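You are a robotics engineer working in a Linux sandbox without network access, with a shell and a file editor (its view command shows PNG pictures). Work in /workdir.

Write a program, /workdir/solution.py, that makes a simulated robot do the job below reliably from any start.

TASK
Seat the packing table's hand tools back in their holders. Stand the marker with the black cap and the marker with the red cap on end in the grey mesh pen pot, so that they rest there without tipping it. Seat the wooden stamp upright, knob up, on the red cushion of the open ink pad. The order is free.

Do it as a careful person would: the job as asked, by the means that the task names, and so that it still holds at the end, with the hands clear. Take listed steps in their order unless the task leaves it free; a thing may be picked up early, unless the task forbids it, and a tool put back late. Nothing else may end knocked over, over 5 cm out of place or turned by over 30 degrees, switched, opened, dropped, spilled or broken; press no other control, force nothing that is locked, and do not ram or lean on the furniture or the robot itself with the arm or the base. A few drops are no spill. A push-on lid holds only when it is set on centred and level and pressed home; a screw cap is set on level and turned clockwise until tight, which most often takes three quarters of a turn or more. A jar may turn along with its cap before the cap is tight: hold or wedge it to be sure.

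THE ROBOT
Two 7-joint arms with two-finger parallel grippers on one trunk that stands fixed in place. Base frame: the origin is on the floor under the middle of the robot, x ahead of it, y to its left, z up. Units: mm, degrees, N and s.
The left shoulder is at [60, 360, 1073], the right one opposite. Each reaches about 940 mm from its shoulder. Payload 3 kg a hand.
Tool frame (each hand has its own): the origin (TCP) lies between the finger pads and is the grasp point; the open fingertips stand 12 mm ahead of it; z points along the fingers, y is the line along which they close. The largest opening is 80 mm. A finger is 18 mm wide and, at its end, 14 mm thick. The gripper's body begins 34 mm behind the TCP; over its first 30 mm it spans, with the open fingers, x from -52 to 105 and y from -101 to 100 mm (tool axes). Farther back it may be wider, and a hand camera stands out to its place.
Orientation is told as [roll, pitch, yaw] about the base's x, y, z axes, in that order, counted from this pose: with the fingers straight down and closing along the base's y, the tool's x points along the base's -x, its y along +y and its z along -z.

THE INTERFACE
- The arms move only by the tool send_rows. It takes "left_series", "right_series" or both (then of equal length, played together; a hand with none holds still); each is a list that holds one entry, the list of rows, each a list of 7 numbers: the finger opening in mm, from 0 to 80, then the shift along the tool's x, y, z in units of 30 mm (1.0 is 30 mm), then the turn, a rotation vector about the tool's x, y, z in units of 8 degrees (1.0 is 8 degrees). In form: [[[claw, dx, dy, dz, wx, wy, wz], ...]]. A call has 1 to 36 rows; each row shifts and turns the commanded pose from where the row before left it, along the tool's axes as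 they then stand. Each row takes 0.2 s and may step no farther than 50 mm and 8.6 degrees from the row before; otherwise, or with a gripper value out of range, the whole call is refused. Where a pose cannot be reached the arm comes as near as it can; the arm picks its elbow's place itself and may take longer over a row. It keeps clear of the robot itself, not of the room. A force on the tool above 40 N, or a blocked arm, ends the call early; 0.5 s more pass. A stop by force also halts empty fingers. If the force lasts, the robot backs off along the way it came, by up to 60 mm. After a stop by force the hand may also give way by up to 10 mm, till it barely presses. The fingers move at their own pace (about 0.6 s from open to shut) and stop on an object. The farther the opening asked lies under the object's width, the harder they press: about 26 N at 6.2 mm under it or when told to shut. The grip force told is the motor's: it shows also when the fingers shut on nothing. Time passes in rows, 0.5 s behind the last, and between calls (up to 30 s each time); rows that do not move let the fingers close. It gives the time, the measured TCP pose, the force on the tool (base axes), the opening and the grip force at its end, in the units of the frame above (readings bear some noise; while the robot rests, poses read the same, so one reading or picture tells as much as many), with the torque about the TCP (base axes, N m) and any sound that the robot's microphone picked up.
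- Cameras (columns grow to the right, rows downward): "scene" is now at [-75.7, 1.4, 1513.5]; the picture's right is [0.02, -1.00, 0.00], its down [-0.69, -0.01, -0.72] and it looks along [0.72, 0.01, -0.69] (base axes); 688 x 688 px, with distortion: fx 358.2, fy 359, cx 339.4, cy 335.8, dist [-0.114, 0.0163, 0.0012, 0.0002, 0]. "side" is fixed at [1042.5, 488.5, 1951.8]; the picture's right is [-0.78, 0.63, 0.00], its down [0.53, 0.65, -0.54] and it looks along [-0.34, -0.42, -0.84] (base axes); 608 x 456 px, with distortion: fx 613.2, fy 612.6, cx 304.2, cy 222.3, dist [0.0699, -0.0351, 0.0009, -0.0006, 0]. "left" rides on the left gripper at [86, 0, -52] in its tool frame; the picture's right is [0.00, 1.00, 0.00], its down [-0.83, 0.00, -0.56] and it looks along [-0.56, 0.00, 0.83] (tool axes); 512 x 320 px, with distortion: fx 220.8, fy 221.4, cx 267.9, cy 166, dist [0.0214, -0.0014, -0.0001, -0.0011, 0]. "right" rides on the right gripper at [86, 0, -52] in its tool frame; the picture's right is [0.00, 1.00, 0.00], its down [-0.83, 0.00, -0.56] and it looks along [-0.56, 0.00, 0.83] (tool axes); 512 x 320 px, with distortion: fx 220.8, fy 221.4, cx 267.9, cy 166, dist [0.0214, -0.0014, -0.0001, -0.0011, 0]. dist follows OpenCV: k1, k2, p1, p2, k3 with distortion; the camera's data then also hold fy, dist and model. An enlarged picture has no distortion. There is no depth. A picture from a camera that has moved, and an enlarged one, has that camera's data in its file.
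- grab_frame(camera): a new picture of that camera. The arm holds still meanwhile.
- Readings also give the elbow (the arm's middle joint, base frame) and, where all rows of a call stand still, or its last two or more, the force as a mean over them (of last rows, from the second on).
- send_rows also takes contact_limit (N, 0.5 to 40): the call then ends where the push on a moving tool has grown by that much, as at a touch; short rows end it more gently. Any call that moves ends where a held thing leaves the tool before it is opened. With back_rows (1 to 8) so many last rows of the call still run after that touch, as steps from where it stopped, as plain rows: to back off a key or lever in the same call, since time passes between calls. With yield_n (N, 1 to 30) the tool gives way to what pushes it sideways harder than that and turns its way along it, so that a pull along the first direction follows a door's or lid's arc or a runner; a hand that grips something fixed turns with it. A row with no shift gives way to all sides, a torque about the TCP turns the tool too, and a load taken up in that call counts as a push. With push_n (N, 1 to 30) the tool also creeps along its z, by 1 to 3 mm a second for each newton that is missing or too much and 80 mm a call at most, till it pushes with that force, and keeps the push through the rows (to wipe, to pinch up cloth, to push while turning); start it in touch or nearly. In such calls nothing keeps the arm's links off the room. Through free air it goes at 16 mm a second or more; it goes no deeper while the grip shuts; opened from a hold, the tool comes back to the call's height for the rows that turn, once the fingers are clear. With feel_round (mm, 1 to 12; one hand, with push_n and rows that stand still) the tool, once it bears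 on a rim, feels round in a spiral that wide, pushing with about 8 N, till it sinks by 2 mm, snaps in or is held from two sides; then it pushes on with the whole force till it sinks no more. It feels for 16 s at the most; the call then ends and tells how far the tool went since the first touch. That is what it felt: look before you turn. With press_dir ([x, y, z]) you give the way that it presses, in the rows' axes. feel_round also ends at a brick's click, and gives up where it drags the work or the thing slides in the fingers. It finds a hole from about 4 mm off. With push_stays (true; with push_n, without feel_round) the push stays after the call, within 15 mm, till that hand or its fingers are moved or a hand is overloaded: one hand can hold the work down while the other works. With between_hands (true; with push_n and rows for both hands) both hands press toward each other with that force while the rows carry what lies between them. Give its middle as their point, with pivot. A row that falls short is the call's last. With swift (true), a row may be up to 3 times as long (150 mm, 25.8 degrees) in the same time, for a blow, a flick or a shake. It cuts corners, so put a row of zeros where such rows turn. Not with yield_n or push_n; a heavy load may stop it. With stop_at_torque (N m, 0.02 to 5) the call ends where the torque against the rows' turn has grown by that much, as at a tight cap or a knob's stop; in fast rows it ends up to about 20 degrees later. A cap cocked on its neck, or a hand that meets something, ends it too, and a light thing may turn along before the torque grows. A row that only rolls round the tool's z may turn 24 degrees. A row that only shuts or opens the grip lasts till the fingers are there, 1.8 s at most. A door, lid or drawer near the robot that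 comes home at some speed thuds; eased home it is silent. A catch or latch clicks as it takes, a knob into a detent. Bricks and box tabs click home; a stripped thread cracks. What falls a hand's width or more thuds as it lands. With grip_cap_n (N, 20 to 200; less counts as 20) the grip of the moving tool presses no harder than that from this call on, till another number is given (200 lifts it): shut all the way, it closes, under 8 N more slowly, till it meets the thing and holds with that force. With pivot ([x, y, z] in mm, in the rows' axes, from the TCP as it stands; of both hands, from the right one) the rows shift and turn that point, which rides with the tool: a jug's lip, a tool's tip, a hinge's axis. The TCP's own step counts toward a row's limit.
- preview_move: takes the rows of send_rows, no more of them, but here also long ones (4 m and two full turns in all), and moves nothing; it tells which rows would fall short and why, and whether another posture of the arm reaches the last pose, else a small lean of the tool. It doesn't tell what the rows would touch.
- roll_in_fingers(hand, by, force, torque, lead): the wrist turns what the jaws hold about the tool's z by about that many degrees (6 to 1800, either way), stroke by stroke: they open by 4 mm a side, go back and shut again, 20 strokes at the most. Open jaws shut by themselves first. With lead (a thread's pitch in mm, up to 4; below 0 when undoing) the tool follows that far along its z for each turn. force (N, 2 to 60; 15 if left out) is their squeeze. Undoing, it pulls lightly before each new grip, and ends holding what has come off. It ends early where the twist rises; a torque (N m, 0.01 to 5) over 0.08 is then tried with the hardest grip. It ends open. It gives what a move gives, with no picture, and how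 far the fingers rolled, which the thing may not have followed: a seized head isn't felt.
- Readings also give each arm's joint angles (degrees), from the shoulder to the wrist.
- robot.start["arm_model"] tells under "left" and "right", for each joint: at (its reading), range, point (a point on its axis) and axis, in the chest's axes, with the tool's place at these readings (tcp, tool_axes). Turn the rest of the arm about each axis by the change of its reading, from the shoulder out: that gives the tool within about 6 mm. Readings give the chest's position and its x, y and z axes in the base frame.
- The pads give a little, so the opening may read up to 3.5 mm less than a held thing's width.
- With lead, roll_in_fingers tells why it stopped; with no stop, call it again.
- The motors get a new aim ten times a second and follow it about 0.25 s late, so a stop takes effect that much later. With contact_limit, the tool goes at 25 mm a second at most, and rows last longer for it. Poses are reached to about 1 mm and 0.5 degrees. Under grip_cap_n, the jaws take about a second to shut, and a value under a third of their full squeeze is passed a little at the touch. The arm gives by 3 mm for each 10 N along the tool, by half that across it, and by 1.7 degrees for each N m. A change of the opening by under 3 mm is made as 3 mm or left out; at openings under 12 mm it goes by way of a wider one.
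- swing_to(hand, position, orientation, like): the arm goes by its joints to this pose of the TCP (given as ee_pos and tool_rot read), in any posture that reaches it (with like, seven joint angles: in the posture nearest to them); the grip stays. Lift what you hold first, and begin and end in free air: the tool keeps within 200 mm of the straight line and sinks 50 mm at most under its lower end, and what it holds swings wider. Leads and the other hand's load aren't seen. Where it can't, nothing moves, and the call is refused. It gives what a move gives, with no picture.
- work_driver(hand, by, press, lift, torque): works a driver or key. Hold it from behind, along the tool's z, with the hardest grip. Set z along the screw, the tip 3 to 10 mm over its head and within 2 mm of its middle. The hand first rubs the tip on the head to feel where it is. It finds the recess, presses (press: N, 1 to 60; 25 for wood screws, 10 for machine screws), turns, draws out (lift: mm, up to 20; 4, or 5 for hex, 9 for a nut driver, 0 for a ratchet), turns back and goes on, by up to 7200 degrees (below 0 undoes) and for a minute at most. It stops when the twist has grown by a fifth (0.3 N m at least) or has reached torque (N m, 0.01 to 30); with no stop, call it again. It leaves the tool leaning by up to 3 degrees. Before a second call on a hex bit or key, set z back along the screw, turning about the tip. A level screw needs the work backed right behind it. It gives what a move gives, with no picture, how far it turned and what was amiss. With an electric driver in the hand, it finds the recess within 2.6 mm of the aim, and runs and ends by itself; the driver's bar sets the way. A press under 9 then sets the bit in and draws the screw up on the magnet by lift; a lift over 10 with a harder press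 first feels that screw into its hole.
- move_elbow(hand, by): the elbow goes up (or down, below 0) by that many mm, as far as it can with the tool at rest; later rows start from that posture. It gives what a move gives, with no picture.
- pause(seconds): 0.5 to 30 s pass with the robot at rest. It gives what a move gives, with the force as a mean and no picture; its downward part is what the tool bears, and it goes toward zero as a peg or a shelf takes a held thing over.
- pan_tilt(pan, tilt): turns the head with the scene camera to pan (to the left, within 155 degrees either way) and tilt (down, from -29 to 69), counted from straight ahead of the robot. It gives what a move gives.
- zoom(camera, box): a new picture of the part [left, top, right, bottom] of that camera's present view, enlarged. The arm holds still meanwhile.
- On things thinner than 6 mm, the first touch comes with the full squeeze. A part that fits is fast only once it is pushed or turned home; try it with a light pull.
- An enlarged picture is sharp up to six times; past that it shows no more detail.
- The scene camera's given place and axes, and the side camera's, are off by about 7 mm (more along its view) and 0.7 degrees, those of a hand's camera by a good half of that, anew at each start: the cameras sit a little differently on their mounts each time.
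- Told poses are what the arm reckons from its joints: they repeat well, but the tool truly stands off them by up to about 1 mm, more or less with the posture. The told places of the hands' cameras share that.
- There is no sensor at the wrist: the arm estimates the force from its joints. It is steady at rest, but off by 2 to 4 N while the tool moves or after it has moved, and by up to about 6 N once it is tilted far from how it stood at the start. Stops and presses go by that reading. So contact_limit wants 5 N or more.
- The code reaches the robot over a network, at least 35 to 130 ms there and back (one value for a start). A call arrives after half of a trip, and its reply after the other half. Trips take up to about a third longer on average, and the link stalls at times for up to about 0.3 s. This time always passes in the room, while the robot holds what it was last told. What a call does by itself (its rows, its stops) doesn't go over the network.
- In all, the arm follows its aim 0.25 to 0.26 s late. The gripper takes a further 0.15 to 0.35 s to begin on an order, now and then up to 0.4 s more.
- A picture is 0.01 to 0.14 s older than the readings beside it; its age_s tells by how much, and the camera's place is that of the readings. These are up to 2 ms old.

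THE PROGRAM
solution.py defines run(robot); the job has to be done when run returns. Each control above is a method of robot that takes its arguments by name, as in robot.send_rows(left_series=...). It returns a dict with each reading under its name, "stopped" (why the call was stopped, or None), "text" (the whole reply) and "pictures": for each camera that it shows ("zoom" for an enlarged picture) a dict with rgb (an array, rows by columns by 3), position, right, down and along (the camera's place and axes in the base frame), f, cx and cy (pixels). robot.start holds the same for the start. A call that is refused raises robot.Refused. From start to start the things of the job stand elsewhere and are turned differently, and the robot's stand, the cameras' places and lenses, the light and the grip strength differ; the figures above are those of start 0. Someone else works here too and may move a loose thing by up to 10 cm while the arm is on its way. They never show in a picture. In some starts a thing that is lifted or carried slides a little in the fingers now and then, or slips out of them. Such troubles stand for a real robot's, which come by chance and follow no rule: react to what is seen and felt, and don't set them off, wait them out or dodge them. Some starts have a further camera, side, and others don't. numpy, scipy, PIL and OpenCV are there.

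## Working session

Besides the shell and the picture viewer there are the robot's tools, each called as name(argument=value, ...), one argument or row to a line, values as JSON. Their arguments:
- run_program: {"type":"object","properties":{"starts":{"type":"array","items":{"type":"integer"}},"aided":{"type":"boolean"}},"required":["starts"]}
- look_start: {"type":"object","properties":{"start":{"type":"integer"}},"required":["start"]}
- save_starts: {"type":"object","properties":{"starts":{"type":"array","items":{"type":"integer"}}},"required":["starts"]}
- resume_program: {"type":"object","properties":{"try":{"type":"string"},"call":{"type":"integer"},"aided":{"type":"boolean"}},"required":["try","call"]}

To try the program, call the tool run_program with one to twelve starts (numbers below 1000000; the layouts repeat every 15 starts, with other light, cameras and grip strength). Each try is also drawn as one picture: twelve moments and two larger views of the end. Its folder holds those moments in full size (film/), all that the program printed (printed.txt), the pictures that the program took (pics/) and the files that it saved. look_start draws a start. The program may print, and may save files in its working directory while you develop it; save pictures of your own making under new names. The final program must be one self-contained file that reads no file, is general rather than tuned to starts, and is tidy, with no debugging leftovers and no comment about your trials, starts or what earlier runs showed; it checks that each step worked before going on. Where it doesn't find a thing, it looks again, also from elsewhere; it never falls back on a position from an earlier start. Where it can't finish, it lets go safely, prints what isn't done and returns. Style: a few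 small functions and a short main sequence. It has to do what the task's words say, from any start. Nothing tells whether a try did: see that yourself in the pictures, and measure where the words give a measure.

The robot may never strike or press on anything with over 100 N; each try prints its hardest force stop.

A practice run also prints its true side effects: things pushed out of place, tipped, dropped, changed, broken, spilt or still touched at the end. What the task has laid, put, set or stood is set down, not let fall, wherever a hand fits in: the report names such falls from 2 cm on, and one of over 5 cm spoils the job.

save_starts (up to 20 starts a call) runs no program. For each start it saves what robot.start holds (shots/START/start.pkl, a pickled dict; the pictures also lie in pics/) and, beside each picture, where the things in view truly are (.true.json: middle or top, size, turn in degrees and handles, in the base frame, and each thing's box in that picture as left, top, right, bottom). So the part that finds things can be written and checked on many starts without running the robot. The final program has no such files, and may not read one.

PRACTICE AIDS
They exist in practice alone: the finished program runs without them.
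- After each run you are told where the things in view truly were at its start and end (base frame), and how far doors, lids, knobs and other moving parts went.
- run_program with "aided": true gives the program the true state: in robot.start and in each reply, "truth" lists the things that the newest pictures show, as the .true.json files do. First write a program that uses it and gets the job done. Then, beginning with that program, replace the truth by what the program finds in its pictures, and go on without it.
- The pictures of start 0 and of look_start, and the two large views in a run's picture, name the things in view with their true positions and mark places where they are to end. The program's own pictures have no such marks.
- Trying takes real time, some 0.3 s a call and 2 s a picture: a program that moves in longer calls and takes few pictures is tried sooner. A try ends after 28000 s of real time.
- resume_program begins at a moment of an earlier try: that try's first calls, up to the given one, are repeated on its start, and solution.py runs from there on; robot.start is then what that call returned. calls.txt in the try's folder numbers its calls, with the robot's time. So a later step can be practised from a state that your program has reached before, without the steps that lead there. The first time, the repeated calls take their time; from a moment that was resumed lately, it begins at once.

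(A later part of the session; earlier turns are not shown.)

run_program(
  starts=[0],
)

```text
start 0: the program ran to its end; ended at 47 s after 40 calls; force stops 0; side effects: none; picture: runs/003_start0/film.png
truly, at the start (base frame, mm): marker pen middle [626.0, -64.0, 769.0], turned 105.0 degrees; pen pot top [730.0, 57.0, 764.0], turned -12.0 degrees; marker pen middle [737.0, -243.0, 769.0], turned -15.0 degrees; inspection stamp middle [783.0, -481.0, 798.0], turned -147.0 degrees; ink pad top [674.0, 253.0, 774.0], turned -92.0 degrees; pen pot middle [730.0, 57.0, 809.0], turned -12.0 degrees; ink pad middle [710.0, 252.0, 768.0], turned -92.0 degrees
truly, at the end (base frame, mm): marker pen middle [626.0, -64.0, 769.0], turned 105.0 degrees; pen pot top [730.0, 57.0, 764.0], turned -12.0 degrees; marker pen middle [737.0, -243.0, 769.0], turned -15.0 degrees; inspection stamp middle [783.0, -481.0, 798.0], turned -147.0 degrees; ink pad top [674.0, 253.0, 774.0], turned -92.0 degrees
truly, parts that move: top drawer slides from 0 (shut) to 315 (open) mm: 0 at the start, 0 to 0 on the way, 0 at the end
ight_joint angles: [19.3, 31.5, -24.2, 132.3, 6.3, -19.4, 16.1]
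right_elbow: [287.0, -315.9, 1303.1]
right joints allow a turn about the tool's z of: [170.0, -310.0]
chest position: [0.2, -0.1, 1073.1]
chest axes: [[1.0, 0.0001, -0.0001], [-0.0001, 1.0, -0.0001], [0.0001, 0.0001, 1.0]]
head pan, tilt: [0.0, 42.9]
move right [600, -300, 1000] [599.6, -299.8, 1000.5] [-0.3, -0.1, 0.0] None [] 0.5813329219818115
move right [640, 0, 910] [640.0, 0.1, 910.7] [0.1, -39.8, 29.9] None [] 0.6662614345550537
time_s: 40.8
left_ee_pos: [449.4, 449.9, 1100.7]
left_tool_rot: [0.1, 0.0, -0.1]
left_ft_force: [0.3, 0.7, 1.7]
left_ft_torque: [-0.16, 0.07, -0.06]
left_gripper_width: 80.1
left_finger_force: 0.1
left_joint angles: [-0.8, -27.9, -10.9, 141.8, -5.7, 65.8, -8.3]
left_elbow: [-16.1, 373.9, 1389.9]
right_ee_pos: [640.0, 0.1, 910.7]
right_tool_rot: [0.1, -39.8, 29.9]
right_ft_force: [0.3, -2.0, 2.0]
right_ft_torque: [0.05, 0.13, 0.1]
right_gripper_width: 80.1
right_finger_force: 0.0
right_joint angles: [35.0, 29.0, -0.8, 121.9, 12.8, -10.9, -9.0]
right_elbow: [245.2, -231.9, 1308.9]
right joints allow a turn about the tool's z of: [190.0, -290.0]
chest position: [-0.1, -0.3, 1073.1]
chest axes: [[1.0, 0.0, 0.0002], [0.0, 1.0, 0.0], [-0.0002, 0.0, 1.0]]
head pan, tilt: [0.0, 42.9]
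move right [600, -300, 1000] [600.8, -300.0, 999.0] [0.1, -0.2, 0.3] None [] 0.7502663135528564
time_s: 46.0
left_ee_pos: [449.8, 449.7, 1100.6]
left_tool_rot: [0.1, 0.0, -0.1]
left_ft_force: [-1.6, 1.2, 2.1]
left_ft_torque: [-0.15, -0.23, 0.02]
left_gripper_width: 80.1
left_finger_force: 0.0
left_joint angles: [-0.8, -27.8, -10.9, 141.7, -5.6, 65.8, -8.3]
left_elbow: [-16.1, 373.9, 1389.9]
right_ee_pos: [449.6, -499.6, 1099.9]
right_tool_rot: [0.0, -0.2, -0.2]
right_ft_force: [0.5, -0.6, -0.2]
right_ft_torque: [0.14, 0.17, 0.0]
right_gripper_width: 80.1
right_finger_force: 0.1
right_joint angles: [-10.7, -25.0, -8.2, 139.8, -3.8, 64.9, -16.3]
right_elbow: [-1.1, -360.0, 1394.0]
chest position: [0.1, -0.3, 1073.1]
chest axes: [[1.0, -0.0002, 0.0], [0.0002, 1.0, 0.0001], [0.0, -0.0001, 1.0]]
head pan, tilt: [0.0, 42.9]
every row is in reach
right hand would fall short: row 3 (row 3: joint 2, 7 at its end (1 is at the shoulder); short by 1.0 mm and 13.0 degrees; another posture of the arm reaches the last pose)
every row is in reach
right hand would fall short: row 1 (row 1: the arm would meet the other arm; short by 108.0 mm and 0.0 degrees; no clear posture reaches the last pose from here)
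```

```bash
cd /workdir/runs/003_start0; grep -E "^move|^\[|^  |right_joint |right joints|right_gripper" printed.txt; ls pics/*.png; cd pics; python3 -c "
import cv2,numpy as np,glob
f=sorted(glob.glob('*zoom.png'))
ims=[cv2.imread(x) for x in f]
big=[i for i in ims if i.shape[0]==688]; sm=[i for i in ims if i.shape[0]!=688]+[cv2.imread(x) for x in sorted(glob.glob('*right.png'))[1:]]
cv2.imwrite('/workdir/dev/a.png',np.vstack([np.hstack(big[1:3]),np.hstack(big[3:5])]))
cv2.imwrite('/workdir/dev/c.png',big[0])
sm+=[sm[0]*0]*6
cv2.imwrite('/workdir/dev/b.png',np.vstack([np.hstack(sm[i:i+3]) for i in (0,3)]))
"
```

```text
move left [450, 450, 1100] [449.5, 450.7, 1100.3] [-0.1, -0.1, -0.2] None [] 0.730165958404541
move right [450, -500, 1100] [450.2, -499.9, 1099.3] [0.2, -0.2, 0.0] None [] 0.5171811580657959
move right [550, -50, 950] [548.4, -50.3, 949.3] [0.0, 0.1, 90.1] None [] 1.002302646636963
right_gripper_width: 80.1
right_joint angles: [20.4, 14.1, 12.4, 119.6, -4.2, 46.8, -54.9]
right joints allow a turn about the tool's z of: [180.0, -160.0]
move right [560, -50, 990] [561.1, -50.7, 990.0] [-39.9, -0.1, 90.0] None [] 0.5671303272247314
right_gripper_width: 80.1
right_joint angles: [30.4, 5.6, 0.3, 131.7, -70.8, 20.2, 4.2]
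right joints allow a turn about the tool's z of: [110.0, -210.0]
move right [560, -50, 990] [559.4, -49.1, 990.4] [-0.2, -39.7, 0.0] None [] 0.7820851802825928
right_gripper_width: 80.1
right_joint angles: [32.2, 5.5, -1.1, 131.8, -69.9, 20.7, 93.7]
right joints allow a turn about the tool's z of: [20.0, -300.0]
move right [560, -50, 990] [560.0, -50.3, 989.8] [-0.3, -40.2, 0.1] None [] 0.3964838981628418
right_gripper_width: 30.3
right_joint angles: [32.2, 5.6, -1.3, 131.8, -71.4, 20.6, 94.9]
[560.0, -50.3, 989.9] [-0.3, -40.2, 0.1]
[560.0, -50.3, 989.9] [-0.3, -40.2, 0.1]
[560.0, -50.3, 989.9] [-0.3, -40.2, 0.1]
[559.6, 84.0, 989.1] [-0.4, -40.1, 0.0]
   [559.7, 84.4, 989.2] [-0.3, -40.2, 0.1]
[559.6, -50.5, 989.6] [-0.1, -40.4, 0.2]
   [559.6, -50.6, 989.5] [-0.1, -40.3, 0.1]
[559.2, 83.7, 988.7] [-0.3, -40.2, 0.1]
   [559.3, 84.6, 989.4] [-0.1, -40.3, 0.1]
[559.3, -50.2, 990.1] [0.1, -40.4, 0.2]
   [559.4, -50.5, 989.8] [-0.1, -40.3, 0.1]
move right [620, -400, 1000] [620.1, -399.9, 999.7] [0.3, 0.2, 0.2] None [] 0.6539576053619385
move right [680, -440, 870] [680.3, -439.9, 869.8] [0.0, -40.2, -20.2] None [] 0.7806885242462158
right_gripper_width: 80.1
right_joint angles: [19.3, 31.5, -24.2, 132.3, 6.3, -19.4, 16.1]
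right joints allow a turn about the tool's z of: [170.0, -310.0]
move right [600, -300, 1000] [599.6, -299.8, 1000.5] [-0.3, -0.1, 0.0] None [] 0.5813329219818115
move right [640, 0, 910] [640.0, 0.1, 910.7] [0.1, -39.8, 29.9] None [] 0.6662614345550537
right_gripper_width: 80.1
right_joint angles: [35.0, 29.0, -0.8, 121.9, 12.8, -10.9, -9.0]
right joints allow a turn about the tool's z of: [190.0, -290.0]
move right [600, -300, 1000] [600.8, -300.0, 999.0] [0.1, -0.2, 0.3] None [] 0.7502663135528564
right_gripper_width: 80.1
right_joint angles: [-10.7, -25.0, -8.2, 139.8, -3.8, 64.9, -16.3]
pics/000_left.png
pics/000_right.png
pics/000_scene.png
pics/000_side.png
pics/004_scene.png
pics/005_zoom.png
pics/009_zoom.png
pics/010_zoom.png
pics/012_zoom.png
pics/013_zoom.png
pics/014_zoom.png
pics/018_zoom.png
pics/035_right.png
pics/036_zoom.png
pics/040_right.png
```

View /workdir/dev/a.png

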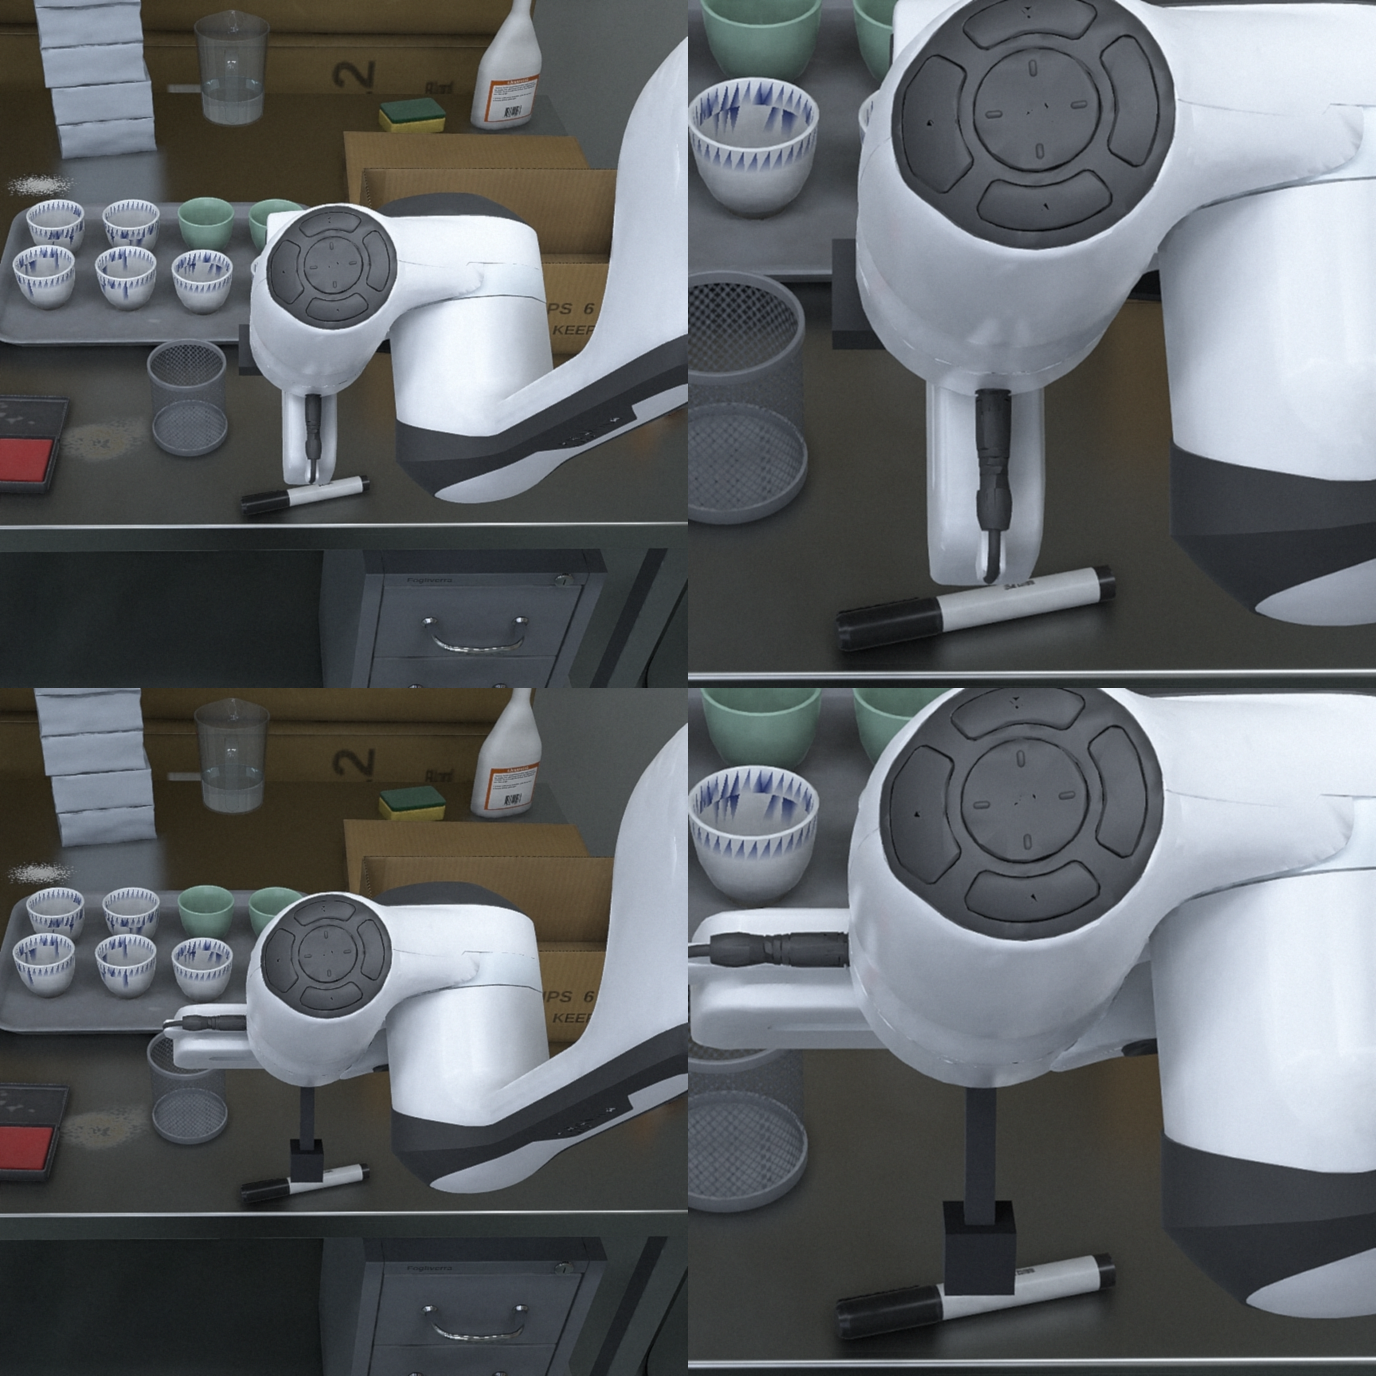

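View /workdir/dev/b.png

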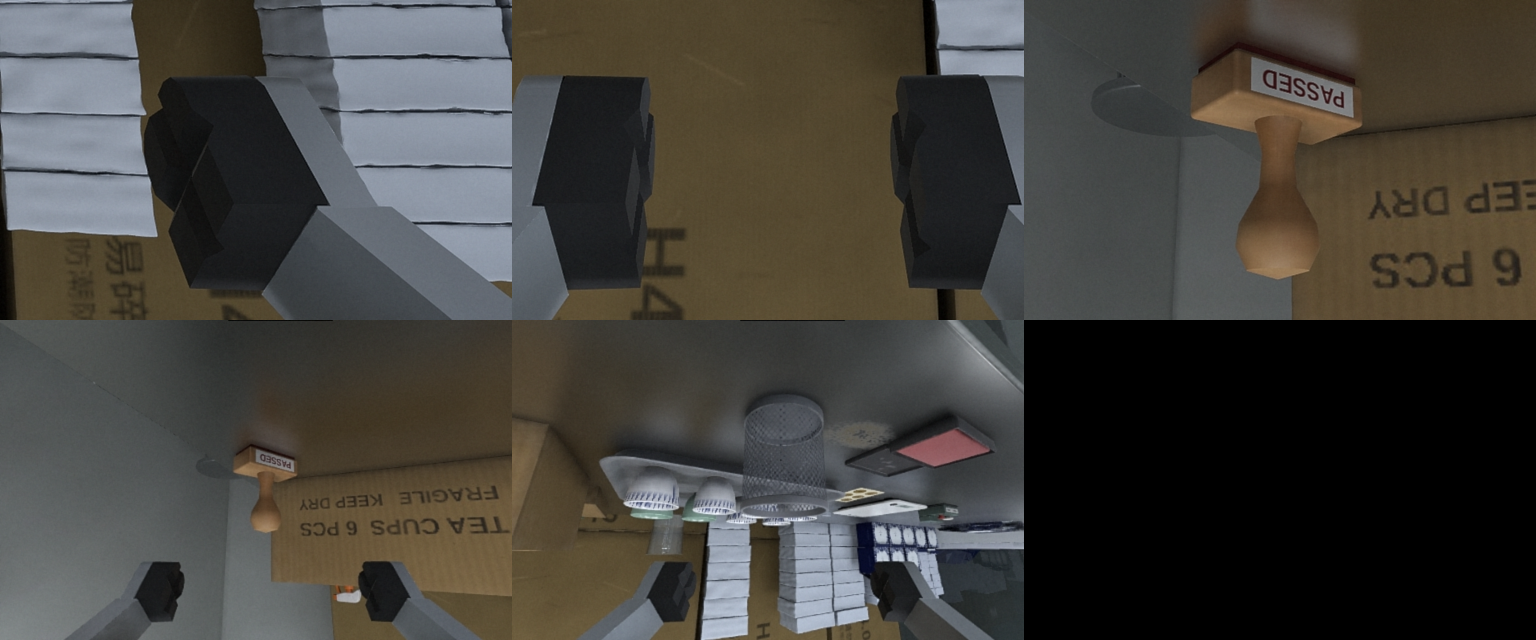

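View /workdir/dev/c.png

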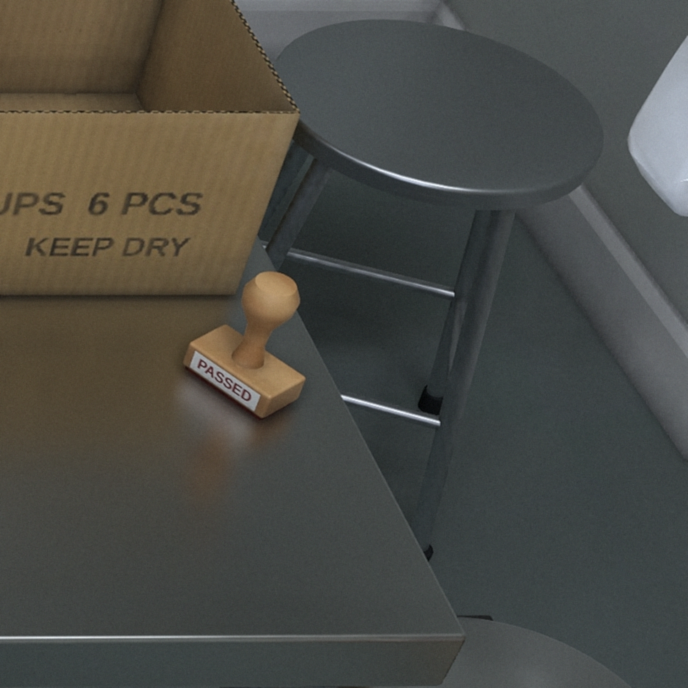

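```bash
cd /workdir; cat > dev/base.py <<'E'
import numpy as np, cv2, pickle, time
from scipy.spatial.transform import Rotation as Rot
DOWN=np.diag([-1.,1,-1])
SH={'left':np.array([60,360,1073.]),'right':np.array([60,-360,1073.])}
def frame(R=np.eye(3),p=(0,0,0)):
    T=np.eye(4);T[:3,:3]=R;T[:3,3]=p;return T
def rv(v): return Rot.from_rotvec(v,degrees=True).as_matrix()
def tf(v): return frame(rv([v[3],v[4],0])@rv([0,0,v[5]])@DOWN,v[:3])
def vec(T,near):
    z=-T[:3,2]; ax=np.array([-z[1],z[0],0]); n=np.linalg.norm(ax)
    t=ax/max(n,1e-9)*np.degrees(np.arctan2(n,z[2]))
    M=rv(-t)@T[:3,:3]@DOWN; y=np.degrees(np.arctan2(M[1,0],M[0,0]))
    return np.array([*T[:3,3],t[0],t[1],near+(y-near+180)%360-180])
def tilted(p,toward,tilt,yaw):
    a=np.radians(toward); return np.array([*p,tilt*np.sin(a),-tilt*np.cos(a),yaw])
class B:
    def __init__(s,robot): s.r=robot; s.s=robot.start; s.yaw={'left':0,'right':0}; s.claw={'left':80,'right':80}
    def T(s,h): return frame(Rot.from_euler('xyz',s.s[h+'_tool_rot'],degrees=True).as_matrix()@DOWN,s.s[h+'_ee_pos'])
    def v(s,h): return vec(s.T(h),s.yaw[h])
    def rows(s,h,ways,step=40,turn=8):
        v=s.v(h); out=[]
        for w in ways:
            w=np.array(w,float); d=w-v
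            n=int(max(1,np.ceil(np.linalg.norm(d[:3])/step),np.ceil((np.linalg.norm(d[3:5])+abs(d[5]))/turn)))
            for i in range(n):
                D=np.linalg.inv(tf(v+d*i/n))@tf(v+d*(i+1)/n)
                out.append([float(x) for x in [s.claw[h],*D[:3,3]/30,*Rot.from_matrix(D[:3,:3]).as_rotvec(degrees=True)/8]])
            v=w
        return out
    def move(s,h,*ways,step=40,**k):
        rows=s.rows(h,ways,step)
        for i in range(0,len(rows),36):
            s.s=s.r.send_rows(**{h+'_series':[rows[i:i+36]]},**k)
            if s.s['stopped']: break
        s.yaw[h]=ways[-1][5]
        print('move',h,np.round(ways[-1]),np.round(s.v(h)-ways[-1],1),s.s['stopped'],s.s[h+'_joint angles'],s.s[h+'_gripper_width'],s.s[h+'_ft_force'])
    def grip(s,h,w):
        s.claw[h]=w; s.s=s.r.send_rows(**{h+'_series':[[[w,0,0,0,0,0,0]]]}); print('grip',w,s.s[h+'_gripper_width'],s.s[h+'_finger_force'],s.s['stopped'])
    def truth(s,cam,name):
        r=s.r.grab_frame(camera=cam)
        for t in r.get('truth',[]):
            if name in t['name'] and 'centre' in t:
                c=np.linalg.inv(s.T(cam))@[*t['centre'],1] if cam in SH else 0
                print('   ',t['name'],t['centre'],t['yaw'],t['tilt'],t['foot_top_z'],'in tool',np.round(c,1))
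E
cat dev/base.py > solution.py; cat >> solution.py <<'E'
def marker(b,h,c,a,th,pot,az,yawp,off):
    d=np.array([np.cos(np.radians(a)),np.sin(np.radians(a)),0])
    p=np.array(c)-d*(67.5-18); p[2]=760+12*np.cos(np.radians(th))+9*np.sin(np.radians(th))+1
    g=tilted(p,a,th,yawp); up=np.array([0,0,1,0,0,0.])
    b.claw[h]=40
    b.move(h,g+up*220); b.move(h,g+up*80); b.truth(h,'marker')
    b.move(h,g+up*15); b.move(h,g-up*5,contact_limit=6); b.move(h,b.v(h)+up*1.5)
    lift=b.v(h)[2]-769
    b.grip(h,0); b.truth(h,'marker')
    b.r.zoom(camera=h,box=[200,200,340,320])
    b.move(h,g+up*150); b.truth(h,'marker')
    e=np.array([np.cos(np.radians(az)),np.sin(np.radians(az)),0])
    q=np.array([pot[0],pot[1],764+117])+e*(off-lift)
    k=tilted(q,az,90-th,az)
    m=(g+k)/2; m[2]=1020; m[3:5]=0; m[0]=620
    m1=m.copy(); m1[5]=g[5]; m2=m.copy(); m2[5]=k[5]
    b.move(h,m1,m2); b.truth(h,'marker')
    b.move(h,k+up*125); b.truth(h,'marker')
    b.move(h,k+up*12); b.truth(h,'marker')
    b.move(h,k-up*6,contact_limit=5); b.truth(h,'marker')
    b.grip(h,40); b.truth(h,'marker')
    b.move(h,k+up*125); b.truth(h,'marker')
    b.move(h,[450,np.sign(SH[h][1])*480,1100,0,0,0])
def run(robot):
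    b=B(robot)
    b.move('left',[450,480,1100,0,0,0])
    marker(b,'right',[737,-243,769],-15,40,[730,57],32,165,15)
    marker(b,'left',[626,-64,769],-75,40,[730,57],-24,105,-15)
    robot.pan_tilt(pan=0,tilt=43)
    robot.zoom(camera='scene',box=[270,260,384,374])
E
```

```text
(no output)
```

run_program(
  starts=[0],
  aided=true,
)

```text
start 0: the program ran to its end; ended at 70 s after 51 calls; force stops 1, the hardest at 40 N; side effects: none; picture: runs/004_start0/film.png
truly, at the start (base frame, mm): marker pen middle [626.0, -64.0, 769.0], turned 105.0 degrees; pen pot top [730.0, 57.0, 764.0], turned -12.0 degrees; marker pen middle [737.0, -243.0, 769.0], turned -15.0 degrees; inspection stamp middle [783.0, -481.0, 798.0], turned -147.0 degrees; ink pad top [674.0, 253.0, 774.0], turned -92.0 degrees; pen pot middle [730.0, 57.0, 809.0], turned -12.0 degrees; ink pad middle [710.0, 252.0, 768.0], turned -92.0 degrees
truly, at the end (base frame, mm): marker pen middle [626.0, -64.0, 769.0], turned 105.0 degrees; pen pot top [732.0, 57.0, 764.0], turned -12.0 degrees; marker pen middle [743.0, 66.0, 831.0], turned 30.0 degrees; inspection stamp middle [783.0, -481.0, 798.0], turned -147.0 degrees; ink pad top [674.0, 253.0, 774.0], turned -92.0 degrees
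truly, parts that move: top drawer slides from 0 (shut) to 315 (open) mm: 0 at the start, 0 to 0 on the way, 0 at the end; second drawer slides from 0 (shut) to 315 (open) mm: 0 at the start, 0 to 0 on the way, 0 at the end
.2  1. ]
    marker pen [743.0, 66.0, 831.0] 30.0 90 [764.0, 899.0] in tool [ -40.  -147.   -22.7    1. ]
move left [613. -16. 926. -39. -10. 105.] [-0.1  0.8 -0.5  0.3  0.1 -0.2] None [16.8, 25.1, 17.6, 114.8, 60.9, 21.9, 81.8] 0.0 [0.1, 2.9, 0.1]
    marker pen [626.0, -64.0, 769.0] 105.0 0 [760.0, 778.0] in tool [-61.3   0.4 152.5   1. ]
    marker pen [743.0, 66.0, 831.0] 30.0 90 [764.0, 899.0] in tool [ -95.6 -146.2   44.     1. ]
move left [ 620.   38. 1020.    0.    0.  -24.] [ 0.8 -0.6  0.2 -0.5  0.1 -0.1] None [57.7, 22.5, -31.8, 99.5, 13.8, 61.7, -2.8] 0.0 [-1.8, 0.5, -0.6]
    marker pen [626.0, -64.0, 769.0] 105.0 0 [760.0, 778.0] in tool [-45.5 -87.9 252.1   1. ]
    marker pen [743.0, 66.0, 831.0] 30.0 90 [764.0, 899.0] in tool [-99.4  78.  188.7   1. ]
move left [ 653.   91. 1006.  -20.  -46.  -24.] [-0.7 -0.7 -0.3  0.3  0.1 -0.2] None [5.1, 17.6, 27.5, 130.0, 35.1, -19.5, -35.2] 0.0 [1.0, 2.8, 3.0]
    marker pen [626.0, -64.0, 769.0] 105.0 0 [760.0, 778.0] in tool [ 154.7 -153.5  182.     1. ]
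    marker pen [743.0, 66.0, 831.0] 30.0 90 [764.0, 899.0] in tool [ 73.4  13.3 183.9   1. ]
move left [653.  91. 893. -20. -46. -24.] [ 0.6  0.2  0.4  0.1 -0.   0.2] None [10.4, 33.3, 18.1, 129.1, 14.2, -32.5, -18.5] 0.0 [-0.3, 5.0, 4.0]
    marker pen [626.0, -64.0, 769.0] 105.0 0 [760.0, 778.0] in tool [  71.  -153.2  109.1    1. ]
    marker pen [743.0, 66.0, 831.0] 30.0 90 [764.0, 899.0] in tool [-11.5  12.9 110.8   1. ]
move left [653.  91. 875. -20. -46. -24.] [ 0.3  0.6  7.5 -0.   0.   0.1] None [24.9, 33.6, -0.5, 129.3, 0.2, -32.8, 0.4] 0.0 [-0.6, 2.4, 2.7]
    marker pen [626.0, -64.0, 769.0] 105.0 0 [760.0, 778.0] in tool [  62.2 -153.4  102.7    1. ]
    marker pen [743.0, 66.0, 831.0] 30.0 90 [764.0, 899.0] in tool [-20.2  12.8 104.1   1. ]
grip 40 39.9 0.0 None
    marker pen [626.0, -64.0, 769.0] 105.0 0 [760.0, 778.0] in tool [  62.4 -153.6  102.7    1. ]
    marker pen [743.0, 66.0, 831.0] 30.0 90 [764.0, 899.0] in tool [-20.   12.7 104.2   1. ]
move left [ 653.   91. 1006.  -20.  -46.  -24.] [-0.1  0.  -0.1 -0.1  0.1 -0. ] None [25.4, 15.5, -0.8, 132.9, 0.9, -18.3, -0.3] 39.9 [1.9, 2.5, 3.3]
    marker pen [626.0, -64.0, 769.0] 105.0 0 [760.0, 778.0] in tool [ 156.2 -152.5  182.5    1. ]
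    marker pen [743.0, 66.0, 831.0] 30.0 90 [764.0, 899.0] in tool [ 74.   13.8 183.6   1. ]
move left [ 450.  480. 1100.    0.    0.    0.] [ 0.4 -0.6 -0.6 -0.2 -0.3 -0. ] None [-134.9, 45.0, 128.2, 138.5, -34.9, 75.8, 12.7] 39.9 [0.2, -0.8, -0.1]
```

```bash
cd /workdir; cat runs/004_start0/printed.txt | head -75; cat > dev/sheet.py <<'E'
import cv2,numpy as np,glob,sys
d=sys.argv[1]; a=int(sys.argv[2]) if len(sys.argv)>2 else 0; n=int(sys.argv[3]) if len(sys.argv)>3 else 12
f=[x for x in sorted(glob.glob(d+'/pics/*.png')) if '/000_' not in x][a:a+n]
ims=[]
for x in f:
    i=cv2.imread(x); s=min(512/i.shape[1],320/i.shape[0]); i=cv2.resize(i,None,fx=s,fy=s,interpolation=cv2.INTER_AREA)
    o=np.zeros((320,512,3),np.uint8); o[:i.shape[0],:i.shape[1]]=i
    cv2.putText(o,x.split('/')[-1],(5,15),0,.5,(0,255,255),1); ims.append(o)
while len(ims)%3: ims.append(ims[0]*0)
cv2.imwrite('/workdir/dev/a.png',np.vstack([np.hstack(ims[i:i+3]) for i in range(0,len(ims),3)]))
E
python3 dev/sheet.py runs/004_start0
```

```text
move left [ 450  480 1100    0    0    0] [ 0.1  0.   0.6  0.1 -0.  -0.1] None [-2.5, -26.5, -13.1, 140.4, -6.5, 65.6, -11.7] 80.1 [0.2, 1.4, 0.2]
move right [ 689. -230.  996.  -10.  -39.  165.] [-0.1 -0.4  0.   0.1 -0.1  0.3] None [8.4, 12.6, 1.5, 122.7, -65.9, 17.4, -96.0] 39.9 [0.4, 0.7, 1.3]
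move right [ 689. -230.  856.  -10.  -39.  165.] [-0.6  1.1  0.1  0.  -0.1  0.1] None [13.1, 29.7, -4.4, 115.1, -97.7, 13.6, -61.8] 39.9 [2.2, -1.2, 0.7]
    marker pen [626.0, -64.0, 769.0] 105.0 0 [760.0, 778.0] in tool [-134.9 -143.5    0.3    1. ]
    marker pen [737.0, -243.0, 769.0] -15.0 0 [760.0, 778.0] in tool [-17.6   1.   99.1   1. ]
move right [ 689. -230.  791.  -10.  -39.  165.] [ 0.4 -0.3 -0.2 -0.2  0.  -0.4] None [12.9, 38.6, -3.7, 109.7, -109.2, 14.9, -48.9] 39.9 [0.3, -1.1, 1.3]
move right [ 689. -230.  771.  -10.  -39.  165.] [ 0.2 -0.5  4.5 -0.1  0.1 -0.4] stopped in row 1 (right hand): the force on the tool changed by as much as was asked; the commanded pose now lies on the row's line, as far along as the tool got [12.6, 40.6, -3.3, 108.4, -111.3, 15.3, -46.6] 39.9 [1.3, 0.6, 0.8]
move right [ 689. -231.  777.  -10.  -38.  165.] [ 0.3  0.3 -0.5 -0.   0.   0.1] None [12.7, 40.5, -3.4, 108.5, -111.1, 15.3, -46.8] 39.9 [1.7, 0.3, -0.2]
grip 0 16.2 26.5 None
    marker pen [626.0, -64.0, 769.0] 105.0 0 [760.0, 778.0] in tool [ -84.6 -144.7  -61.     1. ]
    marker pen [737.0, -243.0, 769.0] -14.0 3 [759.0, 779.0] in tool [32.8 -0.  37.2  1. ]
move right [ 689. -230.  926.  -10.  -39.  165.] [-0.9 -1.1 -0.4  0.   0.1 -0.2] None [12.0, 20.6, -3.4, 120.1, -81.6, 14.3, -79.0] 15.9 [-0.5, 0.6, -0.6]
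    marker pen [626.0, -64.0, 769.0] 105.0 0 [760.0, 778.0] in tool [-180.4 -144.7   53.8    1. ]
    marker pen [736.0, -244.0, 919.0] -15.0 3 [909.0, 929.0] in tool [33.6 -0.2 36.7  1. ]
move right [ 620.  -85. 1020.    0.    0.   32.] [ 1.3  1.5  0.4 -0.1  0.   0.1] None [17.1, 16.2, 10.0, 105.0, -3.3, 59.2, -3.7] 15.9 [0.4, -1.8, 0.1]
    marker pen [626.0, -64.0, 769.0] 105.0 0 [760.0, 778.0] in tool [-14.6  14.1 251.4   1. ]
    marker pen [592.0, -100.0, 983.0] -147.0 40 [932.0, 1034.0] in tool [33.7  1.3 37.5  1. ]
move right [ 736.   61. 1006.   26.  -42.   32.] [-0.2 -0.8  0.2 -0.1  0.1 -0.2] None [29.7, 35.3, 0.9, 99.2, -10.3, -4.4, 9.1] 15.9 [0.1, -2.2, 0.8]
    marker pen [626.0, -64.0, 769.0] 105.0 0 [760.0, 778.0] in tool [283.9 -47.9  31.    1. ]
    marker pen [741.0, 65.0, 956.0] -68.0 90 [888.0, 1024.0] in tool [34.1  1.4 37.4  1. ]
move right [736.  61. 893.  26. -42.  32.] [ 0.4  0.2  0.4  0.  -0.1  0.1] None [32.9, 48.3, -3.0, 95.8, -8.9, -14.4, 9.6] 15.9 [1.6, 0.0, 0.3]
    marker pen [626.0, -64.0, 769.0] 105.0 0 [760.0, 778.0] in tool [198.3 -47.3 -43.2   1. ]
    marker pen [742.0, 66.0, 842.0] -50.0 90 [775.0, 910.0] in tool [35.   1.4 38.3  1. ]
move right [736.  61. 875.  26. -42.  32.] [ 0.4  0.2  6.9 -0.1 -0.1 -0. ] stopped in row 1 (right hand): the force on the tool changed by as much as was asked; the commanded pose now lies on the row's line, as far along as the tool got [33.0, 49.7, -3.2, 95.2, -8.7, -15.0, 9.6] 15.9 [2.1, 0.1, 1.5]
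    marker pen [626.0, -64.0, 769.0] 105.0 0 [760.0, 778.0] in tool [189.5 -47.5 -50.2   1. ]
    marker pen [742.0, 66.0, 832.0] -68.0 90 [764.0, 899.0] in tool [33.8  1.4 37.4  1. ]
grip 40 39.9 0.1 None
    marker pen [626.0, -64.0, 769.0] 105.0 0 [760.0, 778.0] in tool [189.5 -47.5 -50.2   1. ]
    marker pen [741.0, 65.0, 831.0] 30.0 90 [764.0, 899.0] in tool [35.3  1.1 36.9  1. ]
move right [ 736.   61. 1006.   26.  -42.   32.] [ 0.1 -0.9  0.1 -0.2 -0.  -0.1] None [30.1, 35.4, 0.5, 99.1, -9.7, -4.5, 8.5] 39.9 [0.4, -1.1, -0.5]
    marker pen [626.0, -64.0, 769.0] 105.0 0 [760.0, 778.0] in tool [284.1 -46.6  30.9   1. ]
    marker pen [741.0, 65.0, 831.0] 30.0 90 [764.0, 899.0] in tool [129.8   2.2 117.7   1. ]
move right [ 450. -480. 1100.    0.    0.    0.] [ 1.7 -0.2 -1.6  0.5  0.   0.4] None [-29.2, -25.8, 10.8, 140.4, 5.6, 65.3, -22.2] 39.9 [1.0, 0.0, 0.7]
move left [613. -16. 996. -39. -10. 105.] [-0.2 -0.3 -0.1  0.   0.3 -0.2] None [17.9, 17.5, 15.2, 115.5, 53.9, 27.6, 91.6] 39.9 [-0.4, 3.9, 0.8]
move left [613. -16. 856. -39. -10. 105.] [ 0.2  0.2 -0.5  0.1 -0.   0.2] None [14.7, 34.3, 21.0, 111.7, 68.2, 16.9, 71.2] 39.9 [-0.2, 4.1, -0.7]
    marker pen [626.0, -64.0, 769.0] 105.0 0 [760.0, 778.0] in tool [-17.4   0.3  98.2   1. ]
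    marker pen [741.0, 65.0, 831.0] 30.0 90 [764.0, 899.0] in tool [ -50.  -144.4  -10.1    1. ]
move left [613. -16. 791. -39. -10. 105.] [ 0.  -0.  47.3  0.3 -0.4  0.1] stopped in row 2 (left hand): the force on the tool passed its limit at 40 N (the readings are from after the stop); the commanded pose is now the measured one [14.3, 36.7, 21.9, 110.7, 70.0, 15.3, 68.2] 39.9 [0.8, 3.3, 0.3]
move left [613. -16. 771. -39. -10. 105.] [ 0.1 -0.4 66.5  0.4 -0.3 -0. ] stopped in row 1 (left hand): the force on the tool changed by as much as was asked; the commanded pose now lies on the row's line, as far along as the tool got [14.3, 36.9, 21.9, 110.7, 70.1, 15.2, 68.1] 39.9 [0.6, 4.5, 1.5]
move left [613. -17. 839. -38. -11. 105.] [-0.3  0.4 -0.5 -0.1  0.   0.1] None [14.3, 36.7, 21.8, 110.7, 69.9, 15.4, 68.4] 39.9 [0.3, 4.9, 0.0]
grip 0 0.0 19.8 None
    marker pen [626.0, -64.0, 769.0] 105.0 0 [760.0, 778.0] in tool [-6.5  0.3 85.2  1. ]
    marker pen [743.0, 66.0, 831.0] 30.0 90 [764.0, 899.0] in tool [ -40.  -147.   -22.7    1. ]
move left [613. -16. 926. -39. -10. 105.] [-0.1  0.8 -0.5  0.3  0.1 -0.2] None [16.8, 25.1, 17.6, 114.8, 60.9, 21.9, 81.8] 0.0 [0.1, 2.9, 0.1]
    marker pen [626.0, -64.0, 769.0] 105.0 0 [760.0, 778.0] in tool [-61.3   0.4 152.5   1. ]
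    marker pen [743.0, 66.0, 831.0] 30.0 90 [764.0, 899.0] in tool [ -95.6 -146.2   44.     1. ]
move left [ 620.   38. 1020.    0.    0.  -24.] [ 0.8 -0.6  0.2 -0.5  0.1 -0.1] None [57.7, 22.5, -31.8, 99.5, 13.8, 61.7, -2.8] 0.0 [-1.8, 0.5, -0.6]
    marker pen [626.0, -64.0, 769.0] 105.0 0 [760.0, 778.0] in tool [-45.5 -87.9 252.1   1. ]
    marker pen [743.0, 66.0, 831.0] 30.0 90 [764.0, 899.0] in tool [-99.4  78.  188.7   1. ]
move left [ 653.   91. 1006.  -20.  -46.  -24.] [-0.7 -0.7 -0.3  0.3  0.1 -0.2] None [5.1, 17.6, 27.5, 130.0, 35.1, -19.5, -35.2] 0.0 [1.0, 2.8, 3.0]
    marker pen [626.0, -64.0, 769.0] 105.0 0 [760.0, 778.0] in tool [ 154.7 -153.5  182.     1. ]
    marker pen [743.0, 66.0, 831.0] 30.0 90 [764.0, 899.0] in tool [ 73.4  13.3 183.9   1. ]
move left [653.  91. 893. -20. -46. -24.] [ 0.6  0.2  0.4  0.1 -0.   0.2] None [10.4, 33.3, 18.1, 129.1, 14.2, -32.5, -18.5] 0.0 [-0.3, 5.0, 4.0]
    marker pen [626.0, -64.0, 769.0] 105.0 0 [760.0, 778.0] in tool [  71.  -153.2  109.1    1. ]
    marker pen [743.0, 66.0, 831.0] 30.0 90 [764.0, 899.0] in tool [-11.5  12.9 110.8   1. ]
move left [653.  91. 875. -20. -46. -24.] [ 0.3  0.6  7.5 -0.   0.   0.1] None [24.9, 33.6, -0.5, 129.3, 0.2, -32.8, 0.4] 0.0 [-0.6, 2.4, 2.7]
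    marker pen [626.0, -64.0, 769.0] 105.0 0 [760.0, 778.0] in tool [  62.2 -153.4  102.7    1. ]
    marker pen [743.0, 66.0, 831.0] 30.0 90 [764.0, 899.0] in tool [-20.2  12.8 104.1   1. ]
grip 40 39.9 0.0 None
    marker pen [626.0, -64.0, 769.0] 105.0 0 [760.0, 778.0] in tool [  62.4 -153.6  102.7    1. ]
    marker pen [743.0, 66.0, 831.0] 30.0 90 [764.0, 899.0] in tool [-20.   12.7 104.2   1. ]
move left [ 653.   91. 1006.  -20.  -46.  -24.] [-0.1  0.  -0.1 -0.1  0.1 -0. ] None [25.4, 15.5, -0.8, 132.9, 0.9, -18.3, -0.3] 39.9 [1.9, 2.5, 3.3]
    marker pen [626.0, -64.0, 769.0] 105.0 0 [760.0, 778.0] in tool [ 156.2 -152.5  182.5    1. ]
    marker pen [743.0, 66.0, 831.0] 30.0 90 [764.0, 899.0] in tool [ 74.   13.8 183.6   1. ]
move left [ 450.  480. 1100.    0.    0.    0.] [ 0.4 -0.6 -0.6 -0.2 -0.3 -0. ] None [-134.9, 45.0, 128.2, 138.5, -34.9, 75.8, 12.7] 39.9 [0.2, -0.8, -0.1]
```

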